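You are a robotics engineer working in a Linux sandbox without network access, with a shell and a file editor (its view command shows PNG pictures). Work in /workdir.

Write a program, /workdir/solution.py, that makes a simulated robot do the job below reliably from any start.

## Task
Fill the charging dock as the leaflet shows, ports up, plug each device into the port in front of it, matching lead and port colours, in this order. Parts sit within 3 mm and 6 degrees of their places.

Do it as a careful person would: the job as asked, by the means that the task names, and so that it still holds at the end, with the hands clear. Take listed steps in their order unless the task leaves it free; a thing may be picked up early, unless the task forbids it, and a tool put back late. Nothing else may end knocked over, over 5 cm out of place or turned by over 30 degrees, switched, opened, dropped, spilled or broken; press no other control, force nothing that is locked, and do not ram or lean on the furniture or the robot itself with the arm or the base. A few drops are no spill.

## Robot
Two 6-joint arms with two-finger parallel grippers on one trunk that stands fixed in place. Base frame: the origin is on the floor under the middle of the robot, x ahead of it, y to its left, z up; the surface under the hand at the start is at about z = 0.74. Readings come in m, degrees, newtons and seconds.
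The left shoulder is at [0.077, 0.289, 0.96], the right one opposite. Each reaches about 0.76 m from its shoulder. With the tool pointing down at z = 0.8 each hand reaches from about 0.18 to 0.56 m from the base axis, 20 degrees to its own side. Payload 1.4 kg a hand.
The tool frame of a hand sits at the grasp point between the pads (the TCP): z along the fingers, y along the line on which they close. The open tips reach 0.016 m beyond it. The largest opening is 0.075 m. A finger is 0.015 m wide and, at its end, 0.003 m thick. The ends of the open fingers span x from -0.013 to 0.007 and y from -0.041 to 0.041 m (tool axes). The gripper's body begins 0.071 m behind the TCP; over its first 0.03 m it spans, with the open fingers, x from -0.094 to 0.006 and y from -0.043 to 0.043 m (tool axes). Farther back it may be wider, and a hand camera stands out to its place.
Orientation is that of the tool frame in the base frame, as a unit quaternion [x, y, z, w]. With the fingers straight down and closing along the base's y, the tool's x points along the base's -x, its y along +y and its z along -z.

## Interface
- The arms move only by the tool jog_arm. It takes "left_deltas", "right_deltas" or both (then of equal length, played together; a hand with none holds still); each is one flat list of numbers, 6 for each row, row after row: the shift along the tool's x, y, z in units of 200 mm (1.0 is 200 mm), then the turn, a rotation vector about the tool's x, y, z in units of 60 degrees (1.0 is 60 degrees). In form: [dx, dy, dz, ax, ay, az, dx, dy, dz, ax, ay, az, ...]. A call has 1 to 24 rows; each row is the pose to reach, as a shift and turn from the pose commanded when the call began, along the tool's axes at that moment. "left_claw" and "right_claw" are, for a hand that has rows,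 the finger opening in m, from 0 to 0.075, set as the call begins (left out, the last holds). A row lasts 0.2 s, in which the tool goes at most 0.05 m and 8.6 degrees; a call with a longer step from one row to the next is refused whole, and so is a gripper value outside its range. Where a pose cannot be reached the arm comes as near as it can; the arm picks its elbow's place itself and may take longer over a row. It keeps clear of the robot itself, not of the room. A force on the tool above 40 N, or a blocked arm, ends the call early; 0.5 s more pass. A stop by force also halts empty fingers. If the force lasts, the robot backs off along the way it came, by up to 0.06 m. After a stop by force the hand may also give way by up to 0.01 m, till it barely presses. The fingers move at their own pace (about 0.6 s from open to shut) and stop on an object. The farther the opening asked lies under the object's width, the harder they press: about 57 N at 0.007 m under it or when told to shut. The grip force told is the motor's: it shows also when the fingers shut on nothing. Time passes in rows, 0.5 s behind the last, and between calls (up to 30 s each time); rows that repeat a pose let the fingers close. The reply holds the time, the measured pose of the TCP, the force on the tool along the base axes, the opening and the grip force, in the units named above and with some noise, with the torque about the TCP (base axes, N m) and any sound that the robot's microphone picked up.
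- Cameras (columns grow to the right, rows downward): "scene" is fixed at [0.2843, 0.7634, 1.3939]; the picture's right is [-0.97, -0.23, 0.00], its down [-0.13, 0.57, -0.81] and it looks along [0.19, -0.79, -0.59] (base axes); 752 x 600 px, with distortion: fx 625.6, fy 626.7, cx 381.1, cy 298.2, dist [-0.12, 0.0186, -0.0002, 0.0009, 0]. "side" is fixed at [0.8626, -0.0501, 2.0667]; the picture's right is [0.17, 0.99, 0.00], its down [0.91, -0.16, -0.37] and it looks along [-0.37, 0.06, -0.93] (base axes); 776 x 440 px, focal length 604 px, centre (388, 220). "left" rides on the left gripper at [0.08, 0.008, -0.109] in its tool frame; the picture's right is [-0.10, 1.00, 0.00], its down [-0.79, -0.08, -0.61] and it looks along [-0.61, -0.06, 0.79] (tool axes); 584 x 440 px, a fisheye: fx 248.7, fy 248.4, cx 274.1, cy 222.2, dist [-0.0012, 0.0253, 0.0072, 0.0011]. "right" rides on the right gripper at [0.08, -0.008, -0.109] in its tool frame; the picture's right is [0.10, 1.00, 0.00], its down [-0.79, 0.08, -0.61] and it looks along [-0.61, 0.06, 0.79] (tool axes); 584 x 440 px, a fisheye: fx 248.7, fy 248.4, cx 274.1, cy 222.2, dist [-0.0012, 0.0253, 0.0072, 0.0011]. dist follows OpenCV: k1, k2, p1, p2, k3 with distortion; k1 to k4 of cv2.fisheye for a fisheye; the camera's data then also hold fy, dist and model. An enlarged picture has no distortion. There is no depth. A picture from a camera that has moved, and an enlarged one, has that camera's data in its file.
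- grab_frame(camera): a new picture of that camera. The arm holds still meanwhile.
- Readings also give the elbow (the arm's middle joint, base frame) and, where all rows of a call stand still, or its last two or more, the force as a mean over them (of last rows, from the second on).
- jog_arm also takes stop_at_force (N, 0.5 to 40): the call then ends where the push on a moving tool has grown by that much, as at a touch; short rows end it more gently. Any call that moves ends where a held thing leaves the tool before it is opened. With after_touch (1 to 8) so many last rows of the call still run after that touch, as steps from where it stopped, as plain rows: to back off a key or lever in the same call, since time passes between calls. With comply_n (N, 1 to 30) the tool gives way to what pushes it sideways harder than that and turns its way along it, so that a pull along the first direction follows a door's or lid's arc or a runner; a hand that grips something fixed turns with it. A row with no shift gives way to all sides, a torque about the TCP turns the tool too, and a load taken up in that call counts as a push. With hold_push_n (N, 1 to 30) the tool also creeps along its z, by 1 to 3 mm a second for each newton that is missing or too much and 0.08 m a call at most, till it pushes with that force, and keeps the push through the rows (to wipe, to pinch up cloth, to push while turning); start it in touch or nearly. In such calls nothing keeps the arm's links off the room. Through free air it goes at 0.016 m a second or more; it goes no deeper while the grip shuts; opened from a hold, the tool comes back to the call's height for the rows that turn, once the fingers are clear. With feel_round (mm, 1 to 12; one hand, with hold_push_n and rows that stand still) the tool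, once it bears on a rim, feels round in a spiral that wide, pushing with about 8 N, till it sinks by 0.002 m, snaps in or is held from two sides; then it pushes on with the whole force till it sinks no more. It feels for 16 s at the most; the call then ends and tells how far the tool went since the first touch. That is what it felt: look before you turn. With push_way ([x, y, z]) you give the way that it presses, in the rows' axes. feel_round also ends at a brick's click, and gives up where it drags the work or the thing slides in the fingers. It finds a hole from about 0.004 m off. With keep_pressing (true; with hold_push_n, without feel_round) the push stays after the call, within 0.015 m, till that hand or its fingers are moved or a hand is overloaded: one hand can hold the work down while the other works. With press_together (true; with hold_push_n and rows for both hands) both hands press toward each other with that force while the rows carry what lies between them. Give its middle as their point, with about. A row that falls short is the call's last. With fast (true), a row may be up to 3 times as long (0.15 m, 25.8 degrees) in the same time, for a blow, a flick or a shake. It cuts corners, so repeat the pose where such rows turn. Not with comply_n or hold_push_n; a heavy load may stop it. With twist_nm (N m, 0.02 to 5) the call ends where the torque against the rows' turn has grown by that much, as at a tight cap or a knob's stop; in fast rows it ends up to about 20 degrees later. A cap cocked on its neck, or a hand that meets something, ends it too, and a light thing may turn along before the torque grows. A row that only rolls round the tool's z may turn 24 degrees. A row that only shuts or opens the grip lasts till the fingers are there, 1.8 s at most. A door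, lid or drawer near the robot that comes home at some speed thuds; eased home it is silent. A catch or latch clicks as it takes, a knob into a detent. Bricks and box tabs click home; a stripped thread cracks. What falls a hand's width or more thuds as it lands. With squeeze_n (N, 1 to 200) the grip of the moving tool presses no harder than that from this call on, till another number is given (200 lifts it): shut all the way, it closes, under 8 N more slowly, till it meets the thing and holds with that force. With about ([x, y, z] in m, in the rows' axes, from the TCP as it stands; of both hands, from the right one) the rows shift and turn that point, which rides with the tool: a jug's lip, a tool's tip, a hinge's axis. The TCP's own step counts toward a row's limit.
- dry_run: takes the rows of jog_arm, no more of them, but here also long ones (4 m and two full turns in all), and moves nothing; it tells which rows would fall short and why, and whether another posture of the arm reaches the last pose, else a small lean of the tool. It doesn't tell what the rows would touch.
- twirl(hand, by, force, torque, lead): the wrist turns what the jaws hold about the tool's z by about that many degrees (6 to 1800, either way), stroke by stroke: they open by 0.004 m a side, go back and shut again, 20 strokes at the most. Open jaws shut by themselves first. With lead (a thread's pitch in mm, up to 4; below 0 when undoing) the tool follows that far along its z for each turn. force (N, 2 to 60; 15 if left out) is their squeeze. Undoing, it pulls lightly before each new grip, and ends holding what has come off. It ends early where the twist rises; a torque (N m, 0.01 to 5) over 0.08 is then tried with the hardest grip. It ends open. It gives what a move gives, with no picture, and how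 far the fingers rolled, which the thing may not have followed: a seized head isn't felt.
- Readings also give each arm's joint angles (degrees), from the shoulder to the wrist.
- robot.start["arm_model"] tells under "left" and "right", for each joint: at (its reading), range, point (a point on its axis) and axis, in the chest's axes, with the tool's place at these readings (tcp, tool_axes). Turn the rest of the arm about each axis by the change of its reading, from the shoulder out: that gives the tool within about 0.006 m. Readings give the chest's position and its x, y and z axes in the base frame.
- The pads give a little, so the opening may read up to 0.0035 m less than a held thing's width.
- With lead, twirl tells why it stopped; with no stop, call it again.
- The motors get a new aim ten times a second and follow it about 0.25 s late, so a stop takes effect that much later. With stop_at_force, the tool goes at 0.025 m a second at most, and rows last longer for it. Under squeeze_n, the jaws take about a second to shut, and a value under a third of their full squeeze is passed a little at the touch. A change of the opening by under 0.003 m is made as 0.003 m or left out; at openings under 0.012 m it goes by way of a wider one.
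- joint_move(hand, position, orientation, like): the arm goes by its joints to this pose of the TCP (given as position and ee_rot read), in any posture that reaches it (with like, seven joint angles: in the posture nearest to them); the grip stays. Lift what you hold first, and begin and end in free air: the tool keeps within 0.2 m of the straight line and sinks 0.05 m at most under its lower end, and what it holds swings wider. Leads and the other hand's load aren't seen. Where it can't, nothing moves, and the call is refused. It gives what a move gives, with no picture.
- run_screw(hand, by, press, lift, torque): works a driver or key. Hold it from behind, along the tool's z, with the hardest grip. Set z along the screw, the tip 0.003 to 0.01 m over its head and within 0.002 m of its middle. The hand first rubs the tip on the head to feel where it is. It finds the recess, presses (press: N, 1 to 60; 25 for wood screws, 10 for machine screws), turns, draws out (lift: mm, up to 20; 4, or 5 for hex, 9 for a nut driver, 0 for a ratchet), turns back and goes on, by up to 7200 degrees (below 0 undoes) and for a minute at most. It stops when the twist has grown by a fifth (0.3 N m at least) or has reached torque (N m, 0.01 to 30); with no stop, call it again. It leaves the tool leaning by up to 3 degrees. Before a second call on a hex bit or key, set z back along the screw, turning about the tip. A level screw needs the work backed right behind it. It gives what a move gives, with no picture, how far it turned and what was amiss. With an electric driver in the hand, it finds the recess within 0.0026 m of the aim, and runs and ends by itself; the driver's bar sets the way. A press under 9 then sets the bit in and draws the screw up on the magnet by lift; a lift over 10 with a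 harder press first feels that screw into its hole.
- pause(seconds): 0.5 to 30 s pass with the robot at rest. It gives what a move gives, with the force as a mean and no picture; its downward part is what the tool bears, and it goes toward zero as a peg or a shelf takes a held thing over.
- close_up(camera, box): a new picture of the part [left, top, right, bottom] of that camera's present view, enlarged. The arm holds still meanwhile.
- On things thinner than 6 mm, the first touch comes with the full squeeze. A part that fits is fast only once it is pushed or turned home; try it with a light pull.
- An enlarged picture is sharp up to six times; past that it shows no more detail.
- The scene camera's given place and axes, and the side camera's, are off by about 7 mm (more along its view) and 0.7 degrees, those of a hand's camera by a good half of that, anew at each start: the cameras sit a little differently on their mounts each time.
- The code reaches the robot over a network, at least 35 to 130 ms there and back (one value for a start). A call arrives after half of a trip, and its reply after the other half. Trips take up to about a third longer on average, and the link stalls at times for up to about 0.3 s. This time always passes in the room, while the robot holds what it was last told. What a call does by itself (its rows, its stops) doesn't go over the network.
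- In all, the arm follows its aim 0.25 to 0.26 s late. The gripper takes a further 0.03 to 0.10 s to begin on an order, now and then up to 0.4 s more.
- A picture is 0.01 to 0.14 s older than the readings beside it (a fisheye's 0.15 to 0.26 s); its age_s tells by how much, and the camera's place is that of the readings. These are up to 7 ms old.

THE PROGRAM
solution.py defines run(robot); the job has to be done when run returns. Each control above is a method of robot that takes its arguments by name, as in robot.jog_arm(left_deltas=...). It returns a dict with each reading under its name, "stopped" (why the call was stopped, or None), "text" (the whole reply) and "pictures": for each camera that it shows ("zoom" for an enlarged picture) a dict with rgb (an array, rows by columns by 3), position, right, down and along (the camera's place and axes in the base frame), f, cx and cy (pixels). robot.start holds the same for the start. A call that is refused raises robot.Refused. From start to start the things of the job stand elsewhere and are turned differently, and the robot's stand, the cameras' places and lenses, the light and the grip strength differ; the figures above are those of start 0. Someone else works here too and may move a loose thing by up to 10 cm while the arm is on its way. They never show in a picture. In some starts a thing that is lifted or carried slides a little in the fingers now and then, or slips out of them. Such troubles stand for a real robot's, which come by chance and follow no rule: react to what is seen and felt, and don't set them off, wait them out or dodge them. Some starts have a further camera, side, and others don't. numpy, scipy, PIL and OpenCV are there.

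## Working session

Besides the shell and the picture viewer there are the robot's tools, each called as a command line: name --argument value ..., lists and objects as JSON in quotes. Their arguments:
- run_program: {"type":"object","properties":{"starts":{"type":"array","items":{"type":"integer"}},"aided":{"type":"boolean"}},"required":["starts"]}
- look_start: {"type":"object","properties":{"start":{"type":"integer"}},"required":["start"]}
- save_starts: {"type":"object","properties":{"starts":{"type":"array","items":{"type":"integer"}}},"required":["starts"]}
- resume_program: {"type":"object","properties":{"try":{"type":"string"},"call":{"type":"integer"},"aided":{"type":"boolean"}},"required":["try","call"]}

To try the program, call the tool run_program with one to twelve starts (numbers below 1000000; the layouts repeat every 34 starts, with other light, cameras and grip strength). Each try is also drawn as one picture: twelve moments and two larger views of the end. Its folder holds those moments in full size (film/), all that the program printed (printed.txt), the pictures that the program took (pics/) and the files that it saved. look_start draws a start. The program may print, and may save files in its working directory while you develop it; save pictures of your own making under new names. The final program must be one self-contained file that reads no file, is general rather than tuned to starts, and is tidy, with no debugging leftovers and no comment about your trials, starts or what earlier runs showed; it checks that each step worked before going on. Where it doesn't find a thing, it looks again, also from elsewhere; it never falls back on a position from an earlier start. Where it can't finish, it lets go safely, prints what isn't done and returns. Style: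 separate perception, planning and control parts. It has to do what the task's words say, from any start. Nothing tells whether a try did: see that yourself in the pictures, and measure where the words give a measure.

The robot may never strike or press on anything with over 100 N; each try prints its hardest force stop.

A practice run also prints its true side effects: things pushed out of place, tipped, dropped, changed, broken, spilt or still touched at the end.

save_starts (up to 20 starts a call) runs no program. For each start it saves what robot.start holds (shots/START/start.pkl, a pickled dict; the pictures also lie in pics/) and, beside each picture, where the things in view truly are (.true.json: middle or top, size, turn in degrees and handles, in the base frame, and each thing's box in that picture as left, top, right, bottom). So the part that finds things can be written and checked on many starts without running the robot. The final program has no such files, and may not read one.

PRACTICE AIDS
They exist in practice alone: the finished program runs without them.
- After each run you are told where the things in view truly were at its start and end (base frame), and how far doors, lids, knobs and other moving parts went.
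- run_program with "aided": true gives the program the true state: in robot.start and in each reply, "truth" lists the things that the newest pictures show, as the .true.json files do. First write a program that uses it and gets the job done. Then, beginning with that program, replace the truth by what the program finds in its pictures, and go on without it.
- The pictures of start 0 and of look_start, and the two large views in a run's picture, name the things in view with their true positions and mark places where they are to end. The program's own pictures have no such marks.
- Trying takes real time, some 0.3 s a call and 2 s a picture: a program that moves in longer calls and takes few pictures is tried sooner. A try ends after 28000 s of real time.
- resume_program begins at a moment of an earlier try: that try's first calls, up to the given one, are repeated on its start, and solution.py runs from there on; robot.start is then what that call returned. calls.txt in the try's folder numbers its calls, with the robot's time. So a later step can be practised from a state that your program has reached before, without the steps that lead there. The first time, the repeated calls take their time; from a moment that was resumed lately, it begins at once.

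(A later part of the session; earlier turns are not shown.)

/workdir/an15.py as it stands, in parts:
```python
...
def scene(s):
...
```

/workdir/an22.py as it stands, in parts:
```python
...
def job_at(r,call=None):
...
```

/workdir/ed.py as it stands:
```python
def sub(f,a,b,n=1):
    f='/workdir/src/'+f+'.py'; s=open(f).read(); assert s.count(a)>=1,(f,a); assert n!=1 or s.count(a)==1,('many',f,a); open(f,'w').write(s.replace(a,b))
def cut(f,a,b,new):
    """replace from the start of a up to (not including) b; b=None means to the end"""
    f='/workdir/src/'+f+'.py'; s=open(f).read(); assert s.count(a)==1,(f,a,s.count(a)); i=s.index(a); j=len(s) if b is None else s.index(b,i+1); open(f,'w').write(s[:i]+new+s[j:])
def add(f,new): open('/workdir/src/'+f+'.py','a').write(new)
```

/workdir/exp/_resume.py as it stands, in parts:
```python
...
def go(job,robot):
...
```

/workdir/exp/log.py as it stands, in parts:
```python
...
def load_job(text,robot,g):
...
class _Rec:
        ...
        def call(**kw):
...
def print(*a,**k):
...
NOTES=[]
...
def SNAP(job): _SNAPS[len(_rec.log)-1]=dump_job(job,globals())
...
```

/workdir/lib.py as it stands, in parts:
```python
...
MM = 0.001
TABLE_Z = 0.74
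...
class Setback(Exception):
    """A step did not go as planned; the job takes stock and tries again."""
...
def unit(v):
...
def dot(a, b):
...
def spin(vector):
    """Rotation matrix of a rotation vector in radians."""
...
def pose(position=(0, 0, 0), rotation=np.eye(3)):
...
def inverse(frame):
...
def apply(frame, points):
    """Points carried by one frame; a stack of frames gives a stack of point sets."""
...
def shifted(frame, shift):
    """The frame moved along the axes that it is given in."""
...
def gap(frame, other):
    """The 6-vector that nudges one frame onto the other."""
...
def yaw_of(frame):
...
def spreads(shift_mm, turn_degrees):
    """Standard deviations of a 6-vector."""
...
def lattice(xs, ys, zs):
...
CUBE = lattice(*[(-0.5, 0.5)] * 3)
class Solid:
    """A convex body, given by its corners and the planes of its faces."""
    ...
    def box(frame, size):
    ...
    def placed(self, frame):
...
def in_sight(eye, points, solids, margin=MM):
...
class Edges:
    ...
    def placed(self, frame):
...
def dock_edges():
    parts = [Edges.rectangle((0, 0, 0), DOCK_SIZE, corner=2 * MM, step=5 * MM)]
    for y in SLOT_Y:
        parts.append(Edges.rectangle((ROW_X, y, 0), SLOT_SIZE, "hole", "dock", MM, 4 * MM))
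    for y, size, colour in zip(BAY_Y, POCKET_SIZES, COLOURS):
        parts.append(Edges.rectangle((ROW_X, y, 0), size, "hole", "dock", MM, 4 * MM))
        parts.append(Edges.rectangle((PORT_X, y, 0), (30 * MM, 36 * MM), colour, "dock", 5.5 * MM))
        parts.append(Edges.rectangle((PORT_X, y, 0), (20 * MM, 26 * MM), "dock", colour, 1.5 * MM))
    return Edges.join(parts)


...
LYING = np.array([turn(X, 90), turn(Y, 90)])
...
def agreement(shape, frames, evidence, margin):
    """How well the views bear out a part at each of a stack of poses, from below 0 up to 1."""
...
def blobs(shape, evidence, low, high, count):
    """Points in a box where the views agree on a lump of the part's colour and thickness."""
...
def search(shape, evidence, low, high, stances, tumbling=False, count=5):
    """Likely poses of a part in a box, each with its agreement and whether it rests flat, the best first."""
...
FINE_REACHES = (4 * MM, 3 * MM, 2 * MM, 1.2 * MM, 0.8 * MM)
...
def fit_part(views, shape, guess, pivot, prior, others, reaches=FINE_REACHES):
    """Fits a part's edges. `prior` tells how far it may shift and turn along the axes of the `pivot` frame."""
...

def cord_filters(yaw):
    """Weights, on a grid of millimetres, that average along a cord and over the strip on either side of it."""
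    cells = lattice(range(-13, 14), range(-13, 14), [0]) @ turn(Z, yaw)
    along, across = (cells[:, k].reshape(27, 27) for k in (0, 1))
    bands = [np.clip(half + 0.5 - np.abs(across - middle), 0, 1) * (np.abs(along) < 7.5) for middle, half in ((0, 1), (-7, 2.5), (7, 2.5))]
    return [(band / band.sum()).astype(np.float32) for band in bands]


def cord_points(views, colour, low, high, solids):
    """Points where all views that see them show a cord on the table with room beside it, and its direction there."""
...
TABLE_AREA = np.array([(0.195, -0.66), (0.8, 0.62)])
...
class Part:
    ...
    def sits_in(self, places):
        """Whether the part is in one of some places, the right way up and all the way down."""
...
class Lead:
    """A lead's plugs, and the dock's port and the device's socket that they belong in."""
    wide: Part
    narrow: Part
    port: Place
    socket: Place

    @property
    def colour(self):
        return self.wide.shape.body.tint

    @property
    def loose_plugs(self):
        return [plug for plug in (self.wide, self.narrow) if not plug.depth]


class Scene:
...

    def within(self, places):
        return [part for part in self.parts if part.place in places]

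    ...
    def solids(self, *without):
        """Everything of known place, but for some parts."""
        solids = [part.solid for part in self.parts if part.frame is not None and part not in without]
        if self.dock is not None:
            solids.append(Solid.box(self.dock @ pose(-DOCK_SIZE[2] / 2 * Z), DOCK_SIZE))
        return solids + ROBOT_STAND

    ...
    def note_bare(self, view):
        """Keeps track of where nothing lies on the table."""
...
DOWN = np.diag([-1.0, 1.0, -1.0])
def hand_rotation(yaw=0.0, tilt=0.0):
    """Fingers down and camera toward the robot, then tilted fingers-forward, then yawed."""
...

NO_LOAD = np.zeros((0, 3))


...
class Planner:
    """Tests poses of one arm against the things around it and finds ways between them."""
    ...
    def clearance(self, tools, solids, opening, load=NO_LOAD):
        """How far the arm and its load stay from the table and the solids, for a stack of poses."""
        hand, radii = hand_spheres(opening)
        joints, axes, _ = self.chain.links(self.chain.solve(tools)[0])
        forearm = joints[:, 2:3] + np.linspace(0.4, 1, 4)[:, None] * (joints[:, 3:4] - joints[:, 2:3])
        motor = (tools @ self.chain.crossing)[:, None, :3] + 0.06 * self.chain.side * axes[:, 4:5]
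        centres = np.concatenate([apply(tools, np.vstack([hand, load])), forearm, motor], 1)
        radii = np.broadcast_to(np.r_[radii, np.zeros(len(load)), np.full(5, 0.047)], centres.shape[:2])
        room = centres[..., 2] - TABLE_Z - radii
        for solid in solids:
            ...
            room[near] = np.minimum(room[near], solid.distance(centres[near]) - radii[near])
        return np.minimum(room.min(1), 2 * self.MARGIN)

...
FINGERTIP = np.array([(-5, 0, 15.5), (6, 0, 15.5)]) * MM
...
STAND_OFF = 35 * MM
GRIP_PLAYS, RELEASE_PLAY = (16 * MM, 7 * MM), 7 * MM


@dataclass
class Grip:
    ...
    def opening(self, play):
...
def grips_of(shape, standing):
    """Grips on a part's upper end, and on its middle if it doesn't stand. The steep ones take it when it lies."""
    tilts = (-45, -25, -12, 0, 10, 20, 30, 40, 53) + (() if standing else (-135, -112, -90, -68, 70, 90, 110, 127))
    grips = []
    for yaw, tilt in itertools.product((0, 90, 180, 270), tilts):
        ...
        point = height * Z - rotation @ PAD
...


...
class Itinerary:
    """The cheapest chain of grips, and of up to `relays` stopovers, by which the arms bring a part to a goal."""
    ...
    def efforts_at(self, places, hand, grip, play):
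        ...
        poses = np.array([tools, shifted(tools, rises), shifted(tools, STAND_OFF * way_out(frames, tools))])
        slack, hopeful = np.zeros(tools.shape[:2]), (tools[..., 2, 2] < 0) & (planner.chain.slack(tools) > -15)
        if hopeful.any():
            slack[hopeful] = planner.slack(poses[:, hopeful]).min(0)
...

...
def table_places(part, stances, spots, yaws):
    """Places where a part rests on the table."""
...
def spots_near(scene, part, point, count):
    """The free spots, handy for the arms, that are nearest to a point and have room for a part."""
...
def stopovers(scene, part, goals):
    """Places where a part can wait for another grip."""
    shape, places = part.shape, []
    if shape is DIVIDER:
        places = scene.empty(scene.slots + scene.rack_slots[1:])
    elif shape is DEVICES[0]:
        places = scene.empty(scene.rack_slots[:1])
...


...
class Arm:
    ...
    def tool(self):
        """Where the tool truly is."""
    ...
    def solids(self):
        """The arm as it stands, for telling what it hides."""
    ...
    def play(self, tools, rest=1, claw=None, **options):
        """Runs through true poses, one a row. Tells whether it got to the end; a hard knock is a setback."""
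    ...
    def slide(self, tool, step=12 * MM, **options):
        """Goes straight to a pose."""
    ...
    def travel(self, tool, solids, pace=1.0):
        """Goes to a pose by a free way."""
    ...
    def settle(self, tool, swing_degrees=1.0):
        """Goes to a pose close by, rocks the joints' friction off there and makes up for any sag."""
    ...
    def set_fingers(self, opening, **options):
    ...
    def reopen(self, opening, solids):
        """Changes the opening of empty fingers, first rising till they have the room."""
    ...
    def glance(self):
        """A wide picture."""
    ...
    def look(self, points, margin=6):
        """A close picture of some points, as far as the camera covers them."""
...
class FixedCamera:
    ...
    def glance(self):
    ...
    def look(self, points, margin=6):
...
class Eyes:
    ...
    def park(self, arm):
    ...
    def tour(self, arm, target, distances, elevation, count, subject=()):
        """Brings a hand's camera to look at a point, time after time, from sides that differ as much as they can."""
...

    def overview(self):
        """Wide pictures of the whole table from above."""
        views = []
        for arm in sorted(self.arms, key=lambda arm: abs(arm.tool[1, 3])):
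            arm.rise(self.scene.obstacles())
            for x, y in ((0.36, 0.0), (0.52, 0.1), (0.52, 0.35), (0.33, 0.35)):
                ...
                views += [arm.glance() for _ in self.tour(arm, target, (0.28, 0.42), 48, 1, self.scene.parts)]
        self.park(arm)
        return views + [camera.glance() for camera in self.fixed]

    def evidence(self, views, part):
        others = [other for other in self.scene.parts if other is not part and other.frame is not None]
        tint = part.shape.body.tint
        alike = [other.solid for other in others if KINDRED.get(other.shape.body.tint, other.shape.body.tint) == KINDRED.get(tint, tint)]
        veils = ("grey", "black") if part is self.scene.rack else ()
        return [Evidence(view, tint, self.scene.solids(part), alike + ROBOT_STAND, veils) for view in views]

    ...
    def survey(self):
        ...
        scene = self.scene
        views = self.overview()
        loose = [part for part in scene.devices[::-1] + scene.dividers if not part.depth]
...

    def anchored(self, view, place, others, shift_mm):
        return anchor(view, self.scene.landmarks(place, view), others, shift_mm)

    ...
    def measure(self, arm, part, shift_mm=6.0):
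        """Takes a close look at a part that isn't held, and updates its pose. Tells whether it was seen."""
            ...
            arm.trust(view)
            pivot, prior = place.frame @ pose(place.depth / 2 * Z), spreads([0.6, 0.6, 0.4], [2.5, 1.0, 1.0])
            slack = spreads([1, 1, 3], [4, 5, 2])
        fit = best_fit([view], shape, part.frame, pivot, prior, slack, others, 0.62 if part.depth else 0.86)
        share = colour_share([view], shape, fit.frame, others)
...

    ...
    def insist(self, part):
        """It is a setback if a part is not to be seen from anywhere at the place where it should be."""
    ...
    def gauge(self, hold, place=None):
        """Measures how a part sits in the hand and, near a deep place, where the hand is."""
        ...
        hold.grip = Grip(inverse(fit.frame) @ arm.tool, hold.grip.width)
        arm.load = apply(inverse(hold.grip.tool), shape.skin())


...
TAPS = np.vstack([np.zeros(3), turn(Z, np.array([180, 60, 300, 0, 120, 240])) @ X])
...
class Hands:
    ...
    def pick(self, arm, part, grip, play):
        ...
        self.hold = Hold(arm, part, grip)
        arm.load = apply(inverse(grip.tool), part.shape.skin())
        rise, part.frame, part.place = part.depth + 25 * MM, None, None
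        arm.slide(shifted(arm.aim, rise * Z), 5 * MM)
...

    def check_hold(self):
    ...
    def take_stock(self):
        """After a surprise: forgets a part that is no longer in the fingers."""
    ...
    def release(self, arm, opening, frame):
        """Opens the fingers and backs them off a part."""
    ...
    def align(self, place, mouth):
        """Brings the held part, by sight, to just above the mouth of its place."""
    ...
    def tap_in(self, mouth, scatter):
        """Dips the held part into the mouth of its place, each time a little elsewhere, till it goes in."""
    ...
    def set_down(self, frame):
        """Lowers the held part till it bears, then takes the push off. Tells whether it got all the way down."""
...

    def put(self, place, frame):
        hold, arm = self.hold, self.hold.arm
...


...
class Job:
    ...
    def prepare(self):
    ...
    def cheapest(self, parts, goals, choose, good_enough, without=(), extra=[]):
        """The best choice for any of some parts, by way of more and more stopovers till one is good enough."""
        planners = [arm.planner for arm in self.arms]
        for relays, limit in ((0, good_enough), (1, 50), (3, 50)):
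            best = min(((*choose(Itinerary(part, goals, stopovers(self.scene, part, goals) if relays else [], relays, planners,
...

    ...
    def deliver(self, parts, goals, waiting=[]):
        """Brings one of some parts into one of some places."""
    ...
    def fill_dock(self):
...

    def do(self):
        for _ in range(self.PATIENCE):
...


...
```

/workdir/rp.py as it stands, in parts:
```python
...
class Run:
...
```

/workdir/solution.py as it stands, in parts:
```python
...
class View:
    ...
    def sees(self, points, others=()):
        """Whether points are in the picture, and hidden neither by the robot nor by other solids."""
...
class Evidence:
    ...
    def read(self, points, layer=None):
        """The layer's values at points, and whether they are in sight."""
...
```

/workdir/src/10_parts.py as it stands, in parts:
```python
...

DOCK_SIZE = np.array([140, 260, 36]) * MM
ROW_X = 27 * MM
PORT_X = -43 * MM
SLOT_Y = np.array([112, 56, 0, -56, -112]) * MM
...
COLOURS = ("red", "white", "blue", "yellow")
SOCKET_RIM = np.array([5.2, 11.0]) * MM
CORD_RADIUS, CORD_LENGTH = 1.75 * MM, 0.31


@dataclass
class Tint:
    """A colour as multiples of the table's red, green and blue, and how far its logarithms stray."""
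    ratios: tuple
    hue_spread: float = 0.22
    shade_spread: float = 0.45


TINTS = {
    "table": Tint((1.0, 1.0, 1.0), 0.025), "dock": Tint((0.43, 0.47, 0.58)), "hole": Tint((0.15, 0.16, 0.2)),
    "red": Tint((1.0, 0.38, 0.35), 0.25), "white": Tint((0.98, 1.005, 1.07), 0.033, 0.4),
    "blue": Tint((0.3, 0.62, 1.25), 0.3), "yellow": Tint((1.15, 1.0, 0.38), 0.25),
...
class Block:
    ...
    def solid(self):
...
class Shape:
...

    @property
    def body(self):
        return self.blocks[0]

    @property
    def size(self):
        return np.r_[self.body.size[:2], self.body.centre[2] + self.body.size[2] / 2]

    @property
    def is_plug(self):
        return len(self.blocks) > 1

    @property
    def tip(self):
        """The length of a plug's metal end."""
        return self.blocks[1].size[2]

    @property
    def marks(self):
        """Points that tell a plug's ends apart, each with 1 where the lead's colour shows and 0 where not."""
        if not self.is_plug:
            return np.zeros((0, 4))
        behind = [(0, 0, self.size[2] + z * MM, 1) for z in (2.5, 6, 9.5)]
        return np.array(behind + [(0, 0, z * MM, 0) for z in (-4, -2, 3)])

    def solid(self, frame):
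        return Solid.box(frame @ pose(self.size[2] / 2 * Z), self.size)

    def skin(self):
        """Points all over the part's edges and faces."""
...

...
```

View /workdir/pics/a.png

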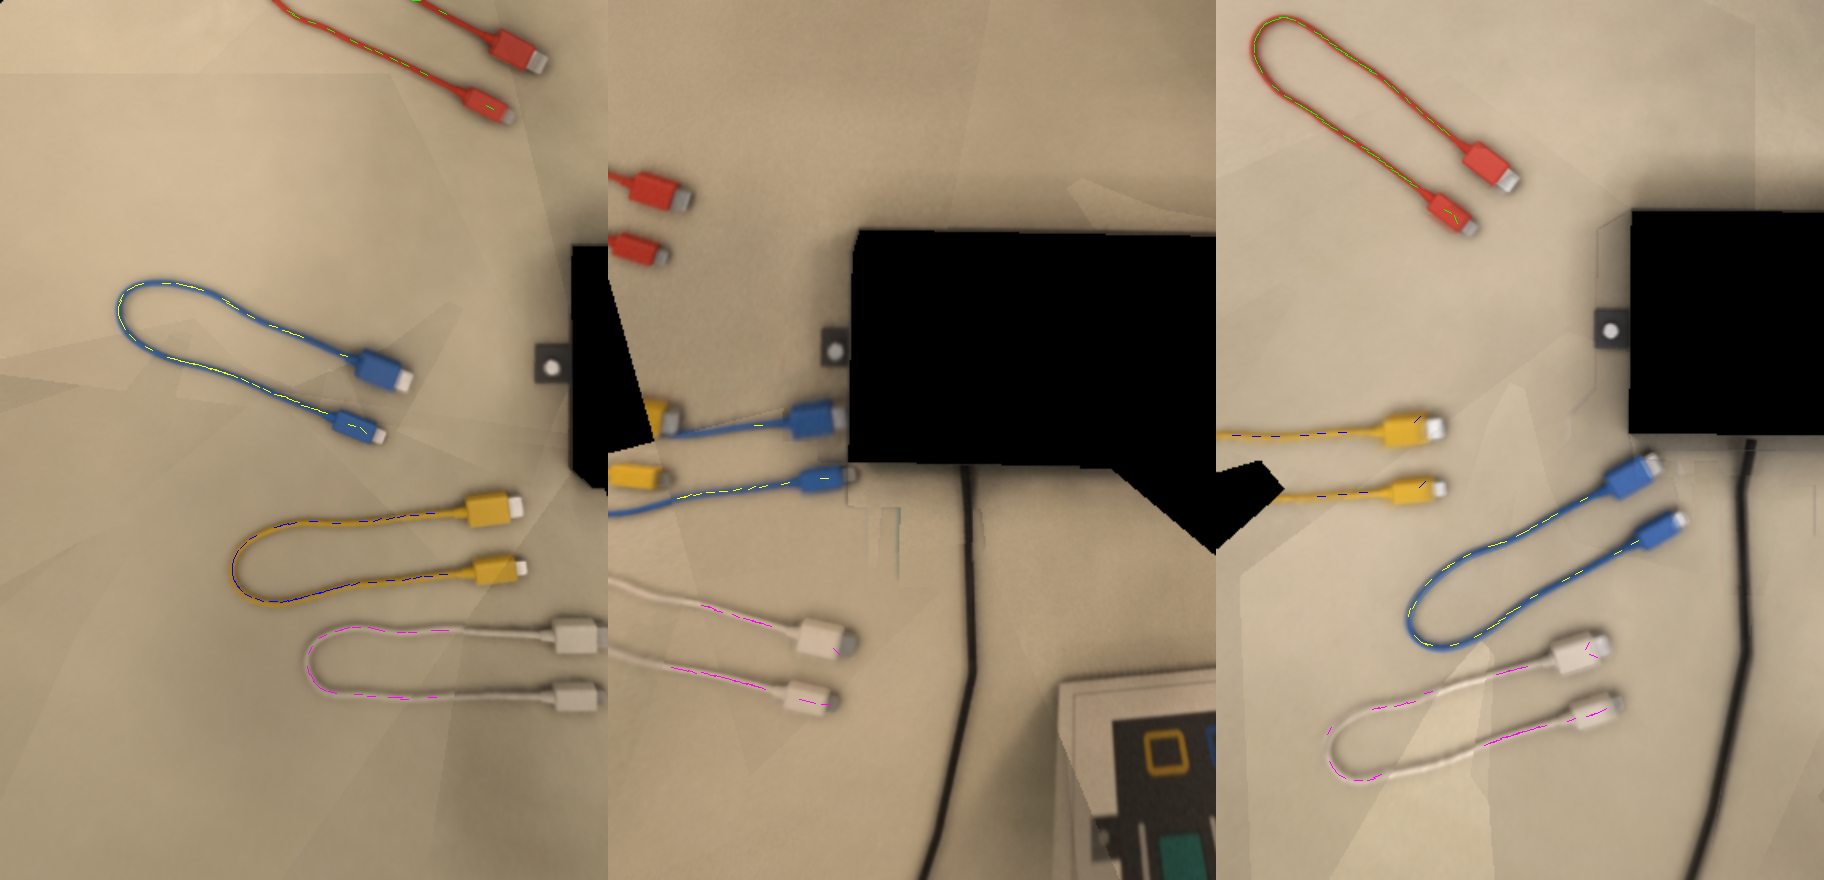

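```bash
cd /workdir && python3 - <<'E'
from ed import *
# ---- parts / scene
sub('10_parts','DOCK_SIZE = np.array([140, 260, 36]) * MM\n','''DOCK_SIZE = np.array([140, 260, 36]) * MM
DOCK_SOLIDS = [Solid.box(pose(-DOCK_SIZE[2] / 2 * Z), DOCK_SIZE), Solid.box(pose((0, 0, -0.032)), (0.026, 0.306, 0.008))]
''')
sub('10_parts','CORD_RADIUS, CORD_LENGTH = 1.75 * MM, 0.31','CORD_RADIUS, LEAD_LENGTH = 1.75 * MM, 0.38')
sub('40_scene','''            solids.append(Solid.box(self.dock @ pose(-DOCK_SIZE[2] / 2 * Z), DOCK_SIZE))''','''            solids += [solid.placed(self.dock) for solid in DOCK_SOLIDS]''')
sub('40_scene','''    @property
    def loose_plugs(self):
        return [plug for plug in (self.wide, self.narrow) if not plug.depth]
''','''    @property
    def ends(self):
        return (self.wide, self.port), (self.narrow, self.socket)

    @property
    def open_ends(self):
        return [(plug, goal) for plug, goal in self.ends if not plug.sits_in([goal])]

    @property
    def loose_plugs(self):
        return [plug for plug in (self.wide, self.narrow) if not plug.depth]

    @property
    def waiting_spot(self):
        """Where on the table a plug is handiest for this lead's port."""
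        return apply(self.port.frame, (-0.13, -0.08, 0))[:2]

    def tether(self, plug=None):
        """Where the cord leaves a seated plug, other than the given one; None if there is none."""
        tails = [apply(other.frame, other.shape.size[2] * Z) for other, _ in self.ends if other.depth and other is not plug]
        return tails[0] if tails else None

    def stir(self):
        """Forgets where the loose plugs were: the cord drags them along."""
        for plug in self.loose_plugs:
            plug.frame = plug.place = None
''')
sub('40_scene','''    def within(self, places):''','''    def lead_of(self, plug):
        return next(lead for lead in self.leads if plug in (lead.wide, lead.narrow))

    def within(self, places):''')
# ---- planner
sub('54_plan','''NO_LOAD = np.zeros((0, 3))
''','''@dataclass
class Load:
    """What a hand carries: points in the tool frame, a length of lead that hangs down, and where a lead is tied."""
    points: np.ndarray
    hanging: float = 0.0
    tether: np.ndarray = None
    leash: float = 0.0


NO_LOAD = Load(np.zeros((0, 3)))
''')
sub('54_plan','''        centres = np.concatenate([apply(tools, np.vstack([hand, load])), forearm, motor], 1)
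        radii = np.broadcast_to(np.r_[radii, np.zeros(len(load)), np.full(5, 0.047)], centres.shape[:2])
''','''        lead = tools[:, None, :3, 3] - np.arange(load.hanging - 0.025, 0, -0.02)[:, None] * Z
        centres = np.concatenate([apply(tools, np.vstack([hand, load.points])), forearm, motor, lead], 1)
        radii = np.r_[radii, np.zeros(len(load.points)), np.full(5, 0.047), np.full(lead.shape[1], 0.025)]
        radii = np.broadcast_to(radii, centres.shape[:2])
''')
sub('54_plan','''        return np.minimum(room.min(1), 2 * self.MARGIN)''','''        if load.tether is not None:
            room[:, 0] = np.minimum(room[:, 0], load.leash - np.linalg.norm(tools[:, :3, 3] - load.tether, axis=1))
        return np.minimum(room.min(1), 2 * self.MARGIN)''')
# ---- grips
sub('56_grip','''    tilts = (-45, -25, -12, 0, 10, 20, 30, 40, 53) + (() if standing else (-135, -112, -90, -68, 70, 90, 110, 127))
''','''    tilts = (0, 25, 53) if shape.is_plug else (-45, -25, -12, 0, 10, 20, 30, 40, 53)
    tilts += () if standing else (-135, -112, -90, -68, 70, 90, 110, 127)
''')
sub('56_grip','''        slack, hopeful = np.zeros(tools.shape[:2]), (tools[..., 2, 2] < 0) & (planner.chain.slack(tools) > -15)
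''','''        steep = tools[..., 2, 2] < np.array([[-0.5 if place.depth else 0] for place in places])
        slack, hopeful = np.zeros(tools.shape[:2]), steep & (planner.chain.slack(tools) > -15)
''')
sub('58_places','''    shape, places = part.shape, []
''','''    shape, places = part.shape, []
    if shape.is_plug:
        return table_places(part, LYING[1:], spots_near(scene, part, scene.lead_of(part).waiting_spot, 8), np.arange(0, 360, 30.0))
''')
add('58_places','''

def ways_to_lay(scene, lead, planner, load, tilt):
    """Free ways to lay down a hanging lead so that its plugs end near the waiting spot and point to the right."""
    drops = np.arange(load.hanging + 0.035, 0.01, -8 * MM)
    course = drops[:, None] * Z + np.maximum(load.hanging - drops, 0)[:, None] * scene.dock[:3, 1]
    for shift, lean in itertools.product(lattice((0, -0.03, 0.02), (-0.02, -0.05, -0.09), [0]), (tilt, 25, 10)):
        rotation = hand_rotation(yaw_of(scene.dock), lean)
        tools = pose(np.r_[lead.waiting_spot, TABLE_Z] + shift + course - rotation @ FINGERTIP.mean(0), rotation)
        room = planner.clearance(tools[:1], scene.solids(), PINCH_OPENING, load)
        if planner.slack(tools).min() > 3 and min(room[0], planner.clearance(tools, scene.solids(), PINCH_OPENING).min()) > 5 * MM:
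            yield tools


def tugs(scene, lead, planner, points, yaws):
    """Ways to take a lead by its cord and lay it down anew, the best first: the pinch, the load and the laying."""
    tips = [plug.frame[:3, 3] for plug in lead.loose_plugs if plug.frame is not None]
    nearest, tether = np.linalg.norm(points[:, None] - tips, axis=-1).min(1), lead.tether()
    index, half_turn, tilt = lattice(np.flatnonzero(nearest > 0.055), (0, 180), (-15, 0, 15, 30, 40, 47)).astype(int).T
    if not len(index):
        return
    rotations = hand_rotation(yaws[index] + half_turn, tilt)
    tools = pose(points[index] - CORD_RADIUS * Z - dot(rotations, FINGERTIP[(tilt > 0).astype(int), None]), rotations)
    hanging = LEAD_LENGTH - nearest[index] - 0.015 if tether is None else nearest[index] + 0.01
    slack = np.minimum(planner.slack(tools), planner.slack(shifted(tools, (hanging[:, None] + 0.035) * Z)))
    room = planner.clearance(shifted(tools, 6 * MM * Z), scene.solids(), PINCH_OPENING)
    costs = np.abs(hanging - (0.17 if tether is None else 0.1)) / 0.02 + np.abs(tilt) / 40 + 8 / np.maximum(slack, 1)
    for k in np.argsort(costs):
        if slack[k] > 3 and room[k] > 4 * MM:
            load = replace(NO_LOAD, hanging=hanging[k], tether=tether, leash=LEAD_LENGTH - 0.02 - hanging[k])
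            yield from ((tools[k], load, laying) for laying in ways_to_lay(scene, lead, planner, load, tilt[k]))
''')
sub('56_grip','GRIP_PLAYS, RELEASE_PLAY = (16 * MM, 7 * MM), 7 * MM\n','GRIP_PLAYS, RELEASE_PLAY = (16 * MM, 7 * MM), 7 * MM\nPINCH_OPENING = 13 * MM\n')
# ---- eyes
sub('72_eyes','''    def overview(self):
        """Wide pictures of the whole table from above."""
        views = []
        for arm in sorted(self.arms, key=lambda arm: abs(arm.tool[1, 3])):
''','''    def overview(self, arms):
        """Wide pictures from above of the table before some arms."""
        views = []
        for arm in sorted(arms, key=lambda arm: abs(arm.tool[1, 3])):
''')
sub('72_eyes','''        self.park(arm)
        return views + [camera.glance() for camera in self.fixed]
''','''        self.park(arm)
        views += [camera.glance() for camera in self.fixed]
        return views
''')
sub('72_eyes','views = self.overview()','views = self.overview(self.arms)')
sub('72_eyes','''    def anchored(self, view''','''    def close_views(self, target, half_width, count):
        """Close pictures, from above and from several sides, of what lies around a point."""
        for arm in sorted(self.arms, key=lambda arm: arm.chain.side * (0.1 - target[1])):
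            around = target + CUBE * (2 * half_width, 2 * half_width, 0.02)
            views = [arm.look(around) for _ in self.tour(arm, target, half_width + np.array([0.13, 0.23]), 52, count, self.scene.plugs)]
            if views:
                return views
        return []

    def identify_plugs(self, lead, spot):
        """Takes a close look at a spot, and tells apart the missing plugs of a lead that are there."""
        views, options = self.close_views(spot, 0.055, 2), []
        for plug in (plug for plug in lead.loose_plugs if plug.frame is None and views):
            options += [(*option, plug) for option in plug_poses(plug.shape, views, self.evidence(views, plug), spot, self.scene.solids())]
        for merit, frame, plug in sorted(options, key=lambda option: -option[0]):
            others = [other.middle for other, _ in lead.ends if other.frame is not None]
            if merit > 1.0 and plug.frame is None and all(np.linalg.norm(apply(frame, plug.shape.body.centre) - other) > 11 * MM for other in others):
                plug.frame = frame
                print("  plug", plug.shape.name, round(merit, 2), frame[:3, 3] * 1000, frame[:3, 2], frame[2, 0].round(2))
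                for view in views: NOTES.append(("fit", view.call, plug.shape.name, frame))

    def find_plugs(self, lead):
        """Searches for a lead's loose plugs: before the dock, then before the right arm, then everywhere."""
        lead.stir()
        sweeps = (lambda: self.close_views(np.r_[lead.waiting_spot + (0.04, -0.04), TABLE_Z], 0.16, 3),
                  lambda: self.overview(self.arms[1:]), lambda: self.overview(self.arms))
        for sweep in sweeps[not lead.handled:]:
            views, looked_at = sweep(), []
            for view in views[::-1]:
                self.scene.note_bare(view)
            for spot in blobs(lead.narrow.shape, self.evidence(views, lead.loose_plugs[0]), (*TABLE_AREA[0], TABLE_Z + 4 * MM),
                              (*TABLE_AREA[1], TABLE_Z + 0.07), 5):
                if all(np.linalg.norm(spot - other) > 0.03 for other in looked_at):
                    looked_at.append(spot)
                    print("  spot", lead.colour, spot * 1000)
                    self.identify_plugs(lead, spot)
                if all(plug.frame is not None for plug in lead.loose_plugs):
                    return
        if all(plug.frame is None for plug in lead.loose_plugs):
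            raise Setback(f"the {lead.colour} lead is nowhere to be seen")

    def find_cord(self, lead):
        """Points at which a lead's cord lies free on the table behind its loose plugs, and its direction there."""
        behind = [plug.middle + 0.09 * unit(plug.frame[:3, 2] * (1, 1, 0)) for plug in lead.loose_plugs if plug.frame is not None]
        middle = np.r_[np.mean(behind, 0)[:2], TABLE_Z]
        views = self.close_views(middle, 0.11, 3)
        if not views:
            raise Setback(f"the {lead.colour} lead is out of sight")
        return cord_points(views, lead.colour, middle - 0.13, middle + 0.13, self.scene.solids())

    def anchored(self, view''')
sub('40_scene','''    socket: Place

''','''    socket: Place
    handled: bool = False

''')
sub('72_eyes','''        others = [other for other in self.scene.parts if other is not part and other.frame is not None]
''','''        others = [other for other in self.scene.parts if other is not part and other.frame is not None]
''')
sub('72_eyes','''        veils = ("grey", "black") if part is self.scene.rack else ()
''','''        alike += [Solid.box(lead.port.frame @ pose(lead.port.depth * Z), RING_SIZE) for lead in self.scene.leads if lead.colour == tint]
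        veils = ("grey", "black") if part is self.scene.rack else ()
''')
sub('10_parts','SOCKET_RIM = ','RING_SIZE = np.array([30, 36, 1]) * MM\nSOCKET_RIM = ')
sub('30_dock','(30 * MM, 36 * MM), colour','RING_SIZE, colour')
sub('72_eyes','''            pivot, prior = place.frame @ pose(place.depth / 2 * Z), spreads([0.6, 0.6, 0.4], [2.5, 1.0, 1.0])
''','''            pivot, prior = place.frame @ pose(place.depth / 2 * Z), spreads([0.6, 0.6, 2.0 if shape.is_plug else 0.4], [2.5, 1.0, 1.0])
''')
sub('72_eyes','others, 0.62 if part.depth else 0.86)','others, 0.62 if part.depth and not shape.is_plug else 0.86)')
sub('72_eyes','''        arm.load = apply(inverse(hold.grip.tool), shape.skin())''','''        arm.load = replace(arm.load, points=apply(inverse(hold.grip.tool), shape.skin()))''')
sub('38_leads','''def cord_filters(yaw):''','''def plug_poses(shape, views, evidence, spot, others):
    """Likely poses of a plug near a spot, each with a merit that grows with its colour's and its edges' agreement."""
    low, high = np.maximum(spot - 0.045, (-1, -1, TABLE_Z + 3 * MM)), spot + (0.045, 0.045, 0.025)
    for score, frame, flat in search(shape, evidence, low, high, LYING, tumbling=True, count=4):
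        pivot, prior = pose(apply(frame, shape.body.centre)), spreads([2, 2, 1.5], [1.5, 1.5, 5] if flat else 5)
        fits = [fit_part([view], shape, frame, pivot, prior, others, FINE_REACHES[1:4]) for view in views]
        yield score + sum(fit.support * fit.count for fit in fits) / max(sum(fit.count for fit in fits), 40), frame


def cord_filters(yaw):''')
# ---- hands
sub('80_hands','''        arm.load = apply(inverse(grip.tool), part.shape.skin())
''','''        arm.load = Load(apply(inverse(grip.tool), part.shape.skin()))
        if part.shape.is_plug:
            lead = self.scene.lead_of(part)
            lead.stir()
            lead.handled, arm.load.tether, arm.load.leash = True, lead.tether(part), LEAD_LENGTH - 0.08
''')
cut('80_hands','    def put(self, place, frame):',None,'''    def bearing(self, frame, newtons):
        """The aims at which the held part stays at a pose and pushes down with each of some forces."""
        hold = self.hold
        give = np.c_[newtons] * hold.arm.chain.give(frame @ hold.grip.tool, frame[:3, 3], Z)
        return pose(frame[:3, 3] - give[:, :3], spin(-give[:, 3:]) @ frame[:3, :3]) @ hold.grip.tool

    def plug_in(self, place, frame, aside):
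        """Dips the held plug into its port and, if it is seen to enter, presses it home. Tells whether it got there."""
        hold, arm = self.hold, self.hold.arm
        mouth = shifted(frame @ pose(place.depth * Z), aside)
        arm.play(np.concatenate([shifted(mouth @ hold.grip.tool, np.c_[[4, 3, 2, 1, 0, -1, -2]] * MM * Z),
                                 self.bearing(shifted(mouth, -2 * MM * Z), [1.5, 3, 4.5])]))
        self.eyes.gauge(hold, place)
        print("  dip", gap(mouth, hold.frame) * U, arm.force)
        if gap(mouth, hold.frame)[2] > -1.2 * MM:
            return False
        pushed = 3
        for newtons in (10, 16, 21, 25, 28, 31, 34):
            arm.play(self.bearing(frame, np.linspace(pushed, newtons, 4)), rest=0)
            pushed = newtons
            print("  press", newtons, gap(frame, hold.frame) * U, arm.force)
            if np.linalg.norm(arm.force) > 31:
                break
        arm.play(self.bearing(frame, np.linspace(pushed, 1, 8)))
        self.eyes.gauge(hold, place)
        print("  down", gap(frame, hold.frame) * U, arm.force)
        return gap(frame, hold.frame)[2] < MM

    def put(self, place, frame):
        hold, arm = self.hold, self.hold.arm
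        obstacles, mouth = self.scene.obstacles(hold.part), frame @ pose(place.depth * Z)
        above = shifted(mouth @ hold.grip.tool, np.c_[[20, 35, 50, 65]] * MM * Z)
        room = arm.planner.clearance(above, obstacles, arm.opening, arm.load)
        room = np.where(arm.planner.slack(above) > 2, np.minimum(room, Planner.MARGIN), -1)
        arm.travel(above[room.argmax()], obstacles, pace=0.7)
        for attempt, aside in enumerate(TAPS):
            self.check_hold()
            arm.slide(shifted(mouth @ hold.grip.tool, 11 * MM * Z), 5 * MM)
            self.align(place, mouth)
            if place.depth and hold.part.shape.is_plug:
                if self.plug_in(place, frame, 0.6 * MM * aside):
                    break
            elif (not place.depth or self.tap_in(mouth, (0.8 + 0.2 * attempt) * MM)) and self.set_down(frame):
                break
        else:
            arm.slide(shifted(mouth @ hold.grip.tool, 20 * MM * Z), 5 * MM)
            raise Setback(f"the {hold.part.shape.name} does not go in")
        hold.part.frame, hold.part.place = frame, place
        self.release(arm, hold.grip.opening(RELEASE_PLAY), frame)
        if not self.eyes.measure(arm, hold.part, 2.0):
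            self.eyes.insist(hold.part)

    def tug(self, arm, lead, pinch, load, laying):
        """Lifts a lead by its cord and lays it down elsewhere."""
        self.eyes.call(arm)
        arm.reopen(PINCH_OPENING, self.scene.obstacles())
        arm.travel(shifted(pinch, STAND_OFF * Z), self.scene.obstacles())
        arm.settle(shifted(pinch, 9 * MM * Z), 0.6)
        arm.slide(shifted(pinch, -5 * MM * Z), 3 * MM)
        print("  touch", gap(pinch, arm.tool) * U, arm.force)
        arm.set_fingers(0.0)
        print("  pinched", arm.opening * 1000)
        lead.stir()
        lead.handled = True
        try:
            arm.slide(shifted(pinch, 0.02 * Z), 5 * MM)
            print("  lifted", arm.opening * 1000)
            if arm.opening < 0.8 * MM:
                raise Setback(f"the fingers missed the {lead.colour} lead")
            arm.load = load
            arm.slide(shifted(pinch, (load.hanging + 0.035) * Z))
            arm.travel(laying[0], self.scene.obstacles(), pace=0.5)
            arm.play(np.concatenate([laying[[0] * 6], laying]))
            print("  laid", arm.opening * 1000)
        finally:
            arm.load = NO_LOAD
            arm.set_fingers(PINCH_OPENING)
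            arm.slide(shifted(arm.aim, STAND_OFF * Z))
''')
# ---- job
sub('90_job','''        planners = [arm.planner for arm in self.arms]
''','''        planners = [arm.planner for arm in self.arms]
''')
cut('90_job','    def do(self):',None,'''    def is_handy(self, lead):
        """Whether a lead's plugs can be put in from where they lie, without the cord dragging one out of reach."""
        if any(plug.frame is None for plug, _ in lead.ends):
            return False
        costs = [self.cheapest([plug], [goal], Itinerary.best_grip, 50)[0] for plug, goal in lead.open_ends]
        above_port = apply(lead.port.frame, 0.04 * Z)
        near = np.linalg.norm(lead.narrow.middle - above_port) < 0.21 and in_sight(
            above_port, lead.narrow.middle[None], [part.solid for part in self.scene.dividers + self.scene.devices])[0]
        print("HANDY", lead.colour, np.round(costs, 1), near)
        return max(costs) < 50 and (near or len(costs) == 1)

    def tug(self, lead):
        """Lays a lead down before the dock. Tells whether there was a way to."""
        points, yaws = self.eyes.find_cord(lead)
        for arm in self.arms[::-1]:
            for tug in tugs(self.scene, lead, arm.planner, points, yaws):
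                print("TUG", len(points), tug[0][:3, 3] * 1000, Rotation.from_matrix(tug[0][:3, :3] @ DOWN).as_euler("ZYX", True), tug[1].hanging)
                self.hands.tug(arm, lead, *tug)
                return True
        print("NOTUG", len(points))
        return False

    def connect(self, lead):
        """Puts a lead's wide plug into the dock and its narrow one into the device."""
        for _ in range(6):
            if not lead.open_ends:
                return
            plug, goal = lead.open_ends[0]
            if self.hands.hold is None and lead.loose_plugs:
                self.eyes.find_plugs(lead)
                if not self.is_handy(lead) and self.tug(lead):
                    continue
            if plug.frame is None and self.hands.hold is None:
                raise Setback(f"the {plug.shape.name} is nowhere to be seen")
            if goal.host is not None and self.hands.hold is None:
                self.eyes.insist(goal.host)
            self.deliver([plug], [goal])
        raise Setback(f"the {lead.colour} lead does not get to its place")

    def do(self):
        for _ in range(self.PATIENCE):
            try:
                self.prepare()
                self.fill_dock()
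                for lead in self.scene.leads:
                    self.connect(lead)
                break
            except Setback as setback:
                print("SETBACK", setback)
                self.hands.take_stock()
                self.scene.surveyed = self.hands.hold is not None
        for arm in self.arms:
            self.eyes.park(arm)
        SNAP(self)


def run(robot):
    Job(robot).do()
''')
E
cat build.py; python3 build.py exp/log.py && python3 -c "import lib"; ls exp
```

```text
import glob,sys
src=''.join(open(f).read() for f in sorted(glob.glob('/workdir/src/*.py')))
open('/workdir/lib.py','w').write(src.rstrip('\n')+'\n')
extra=''.join('\n\n'+open(f).read() for f in sys.argv[1:])
open('/workdir/solution.py','w').write(src.rstrip('\n')+'\n'+extra)
_resume.py
collect.py
e1.py
e2.py
e2m.py
e3.py
e3m.py
e4.py
log.py
r1.py
r2.py
r3.py
r4.py
snap.py
```

```bash
cd /workdir && cat exp/_resume.py | cut -c1-300; cat replay.py | head -60; tail -3 runs/018_start20/calls.txt; ls snaps
```

```text
import pickle as _pk, io as _io, zlib as _zl, base64 as _b64
def _shapes(g): return {s.name:s for s in (g['DIVIDER'],g['RACK'],*g['DEVICES'],*g['WIDE_PLUGS'],*g['NARROW_PLUGS'])}
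def dump_job(job,g):
    class P(_pk.Pickler):
        def persistent_id(s,o):
            n=type(o).__name__
            if n=='_Rec': return ('robot',)
            if n=='Shape': return ('shape',o.name)
            if isinstance(o,type) and g.get(o.__name__) is o: return ('class',o.__name__)
            if o is job.scene.cells: return ('cells',)
            if n=='ndarray' and o.ndim==3 and o.size>300000: return ('zeros',o.shape,o.dtype.str)
            if n=='Generator': return ('rng',)
    f=_io.BytesIO(); P(f,2).dump(job); return _b64.b85encode(_zl.compress(f.getvalue(),9)).decode()
def load_job(text,robot,g):
    class Un(_pk.Unpickler):
        def persistent_load(s,p):
            if p[0]=='robot': return robot
            if p[0]=='shape': return _shapes(g)[p[1]]
            if p[0]=='class': return g[p[1]]
            if p[0]=='cells': return g['Scene']().cells
            if p[0]=='rng': return np.random.default_rng(1)
            return np.zeros(p[1],p[2])
    return Un(_io.BytesIO(_zl.decompress(_b64.b85decode(text)))).load()

_STATE='c-qXp2UrzdlP-#2zzm9tIbv2&QBiUC-k_kMf~c64oJ62E2xiGaa+aK<<cx$pQ#IjCK9kSnoO8}+?z@^D+WG(g{N6kFxzFW$J_&n;s#;ZVy|sFEcdGThC015ep|Qb<iL%u_8~p4OA0jWxmaT6dN|SBg$%_x(Ta3R3>z^meOCHNh4@NCC)9Ihf%d%x#(QNrUdBs6xAbosDe3HB}YGszZ>ZZ~$F8F!4yjuA&HasFpUb8S^RB&{hycT1L-#nGy?6PHhG1|I!^7@5IqvFxmAvEsA^MqH&pN7Wk!;e3I5t
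def go(job,robot):
    H=job.hands; hold=H.hold; arm=hold.arm
    arm.trim=np.zeros(6)
    job.scene.set_dock(job.scene.dock)
    place=min(job.scene.slots,key=lambda p:apart(p.frame,hold.frame)[0])
    frame=min(place.frame@HALF_TURNS,key=lambda f:apart(f,hold.frame)[1]); mouth=shifted(frame,place.depth*Z)
    rng=np.random.default_rng(3)
    for variant in range(3):
        H.align(place,mouth); out=[]
        for k in range(14):
            off=np.r_[rng.uniform(-.8,.8,2),0]*MM
            if variant==0: hs=np.array([3,2,1,0,-1,-2,-3.5,-5,-6.]); w=np.zeros((len(hs),3))
            elif variant==1: hs=np.r_[3,np.arange(1.2,-3,-.25),-4.5,-6]; w=turn(Z,100.*np.arange(len(hs)))@X*1.2*MM; w[-2:]=0
            else: hs=np.r_[3,np.arange(1.2,-3,-.25),-4.5,-6]; w=turn(Z,75.*np.arange(len(hs)))@X*2.0*MM; w[-2:]=0
            arm.play(shifted(mouth@hold.grip.tool,np.vstack([[0*Z,4*MM*Z][k==0:],off+hs[:,None]*MM*Z+w])))
            g=gap(mouth,hold.frame)*U; out.append(f'({off[0]*1000:.1f},{off[1]*1000:.1f})>{g[0]:.1f},{g[1]:.1f},{g[2]:.1f}/{arm.force[2]:.0f}')
        print('TAP',variant,' '.join(out))
        arm.slide(shifted(mouth@hold.grip.tool,8*MM*Z),4*MM)

def run(robot):
    job=load_job(_STATE,robot,globals())
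    go(job,robot)
"""replay(run, call) -> (job, globals): runs the try's own program against its log up to and including a call."""
import sys,glob,pickle,os,numpy as np,types,tempfile
from PIL import Image
exec(open('/workdir/exp/snap.py').read())
class Stop(BaseException): pass
def replay(run,call,src=None,verbose=False):
    d=os.path.abspath(glob.glob(f'/workdir/runs/{run}')[0]); log=pickle.load(open(f'{d}/log.pkl','rb'))[0]
    fs=sorted((f for f in glob.glob(f'{d}/pics/*.png') if not f.split('/')[-1].startswith('000_')),key=lambda f:int(f.split('/')[-1].split('_')[0]))
    ks=[k for k,l in enumerate(log) if k and l[2].get('pictures')]
    files=dict(zip(ks[::-1],fs[::-1])); rd=lambda f:np.array(Image.open(f).convert('RGB'))
    class Robot:
        class Refused(Exception): pass
        def __init__(s):
            s.k=0; s.start=dict(log[0][2])
            s.start['pictures']={n:dict(p,rgb=rd(f'{d}/pics/000_{n}.png')) for n,p in s.start['pictures'].items() if os.path.exists(f'{d}/pics/000_{n}.png')}
        def __getattr__(s,name):
            def f(**kw):
                s.k+=1
                if s.k>call or s.k>=len(log): raise Stop
                n,a,r=log[s.k]
                if n!=name: print('DIVERGED at',s.k,n,name); raise Stop
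                if 'refused' in r: raise s.Refused(r['refused'])
                return dict(r,pictures={c:dict(p,rgb=rd(files[s.k])) for c,p in r['pictures'].items()})
            return f
    m=types.ModuleType('rerun'); sys.modules['rerun']=m; g=m.__dict__
    exec(compile(open(src or f'{d}/solution.py').read(),'solution.py','exec'),g)
    cwd=os.getcwd(); os.chdir(tempfile.mkdtemp()); so=sys.stdout
    if not verbose: sys.stdout=open(os.devnull,'w')
    job=None
    try: g['run'](Robot())
    except Stop as e:
        tb=e.__traceback__
        while tb:
            for v in tb.tb_frame.f_locals.values():
                if type(v).__name__=='Job': job=v
            tb=tb.tb_next
    finally: os.chdir(cwd); sys.stdout=so
    return job,g
def snapshot(run,call):
    f=f'/workdir/snaps/{run}_{call}.txt'
    if not os.path.exists(f):
        job,g=replay(run,call); os.makedirs('/workdir/snaps',exist_ok=True); open(f,'w').write(dump_job(job,g))
    return open(f).read()
def job_at(run,call):
    import lib
    return load_job(snapshot(run,call),None,lib.__dict__)
if __name__=='__main__':
    run,call,script=sys.argv[1],int(sys.argv[2]),sys.argv[3]
    text=snapshot(run,call)
    open('/workdir/exp/_resume.py','w').write(open('/workdir/exp/snap.py').read()+f'\n_STATE={text!r}\n'+open(script).read()+'\ndef run(robot):\n    job=load_job(_STATE,robot,globals())\n    go(job,robot)\n')
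    os.system('python3 /workdir/build.py /workdir/exp/_resume.py /workdir/exp/log.py'); print(len(text))
419 742.7 s jog_arm
420 742.7 s close_up
421 742.8 s close_up
011_start12_94.txt
015_start12_227.txt
015_start6_122.txt
017_start12_319.txt
017_start15_234.txt
```

```bash
cd /workdir && cat > res.py <<'E'
"""res.py RUN INDEX [script]: builds solution.py to go on from the last snapshot at or before my log index; prints the call to resume at."""
import sys,glob,pickle,os,re
run,idx=sys.argv[1],int(sys.argv[2]); d=glob.glob(f'/workdir/runs/{run}')[0]
sn=pickle.load(open(d+'/snaps.pkl','rb')); k=max(c for c in sn if c<=idx)
m=re.search(r'^_BASE=(\d+)',open(d+'/solution.py').read(),re.M); base=int(m[1]) if m else 0
script=open(sys.argv[3]).read() if len(sys.argv)>3 else 'def go(job,robot): job.do()\n'
open('/workdir/exp/_resume.py','w').write(open('/workdir/exp/snap.py').read()+f'\n_BASE={base+k}\n_STATE={sn[k]!r}\n'+script+'''
def run(robot):
    job=load_job(_STATE,robot,globals())
    for a in job.arms:
        if not isinstance(a.load,Load): a.load=Load(a.load)
    go(job,robot)
''')
os.system('python3 /workdir/build.py /workdir/exp/_resume.py /workdir/exp/log.py'); print(os.path.basename(d),'index',k,'call',base+k, 'snaps',sorted(sn))
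E
cat > an24.py <<'E'
from an22 import *
lib.NOTES=[]
ims=[]
for s in (20,6,8):
    r=Run(f'018_start{s}'); J=job_at(r); S=J.scene
    for a in J.arms: a.load=NO_LOAD
    ph=S.devices[0]; ph.place=S.pockets[0]; ph.frame=ph.place.frame
    V=[r.view(n[1]) for n in r.notes if n[0]=='zoom']; W=[r.view(n[1]) for n in r.notes if n[0]=='wide']
    def cv(t,h,c):
        vs=sorted((v for v in V if v.sees(t+CUBE*.03,S.solids(*S.plugs)).all()),key=lambda v:np.linalg.norm(v.eye-t)); return vs[:c]
    J.eyes.close_views=cv; J.eyes.overview=lambda a:W
    for lead in S.leads:
        t=time.time()
        try: J.eyes.find_plugs(lead)
        except Setback as e: print(e); continue
        t1=time.time(); h=J.is_handy(lead); t2=time.time()
        P,yaw=cord_points(V,lead.colour,lead.wide.middle-.2,lead.wide.middle+.2,S.solids()) if lead.wide.frame is not None else ([],[])
        g=next(tugs(S,lead,J.arms[1].planner,P,yaw),None) if len(P) else None
        print(s,lead.colour,h,len(P),g and (g[0][:3,3]*1000,Rotation.from_matrix(g[0][:3,:3]@DOWN).as_euler('ZYX',True),round(g[1].hanging,3),g[2][0][:3,3]*1000),round(t1-t),round(t2-t1),round(time.time()-t2))
E
python3 an24.py
```

```text
Traceback (most recent call last):
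  File "/workdir/an24.py", line 14, in <module>
    try: J.eyes.find_plugs(lead)
         ~~~~~~~~~~~~~~~~~^^^^^^
  File "/workdir/lib.py", line 1971, in find_plugs
    self.scene.note_bare(view)
    ~~~~~~~~~~~~~~~~~~~~^^^^^^
  File "/workdir/lib.py", line 1075, in note_bare
    self.bare[seen] = bare[seen] > 0.5
    ~~~~~~~~~^^^^^^
IndexError: boolean index did not match indexed array along axis 0; size of axis is 158 but size of corresponding boolean axis is 152
```

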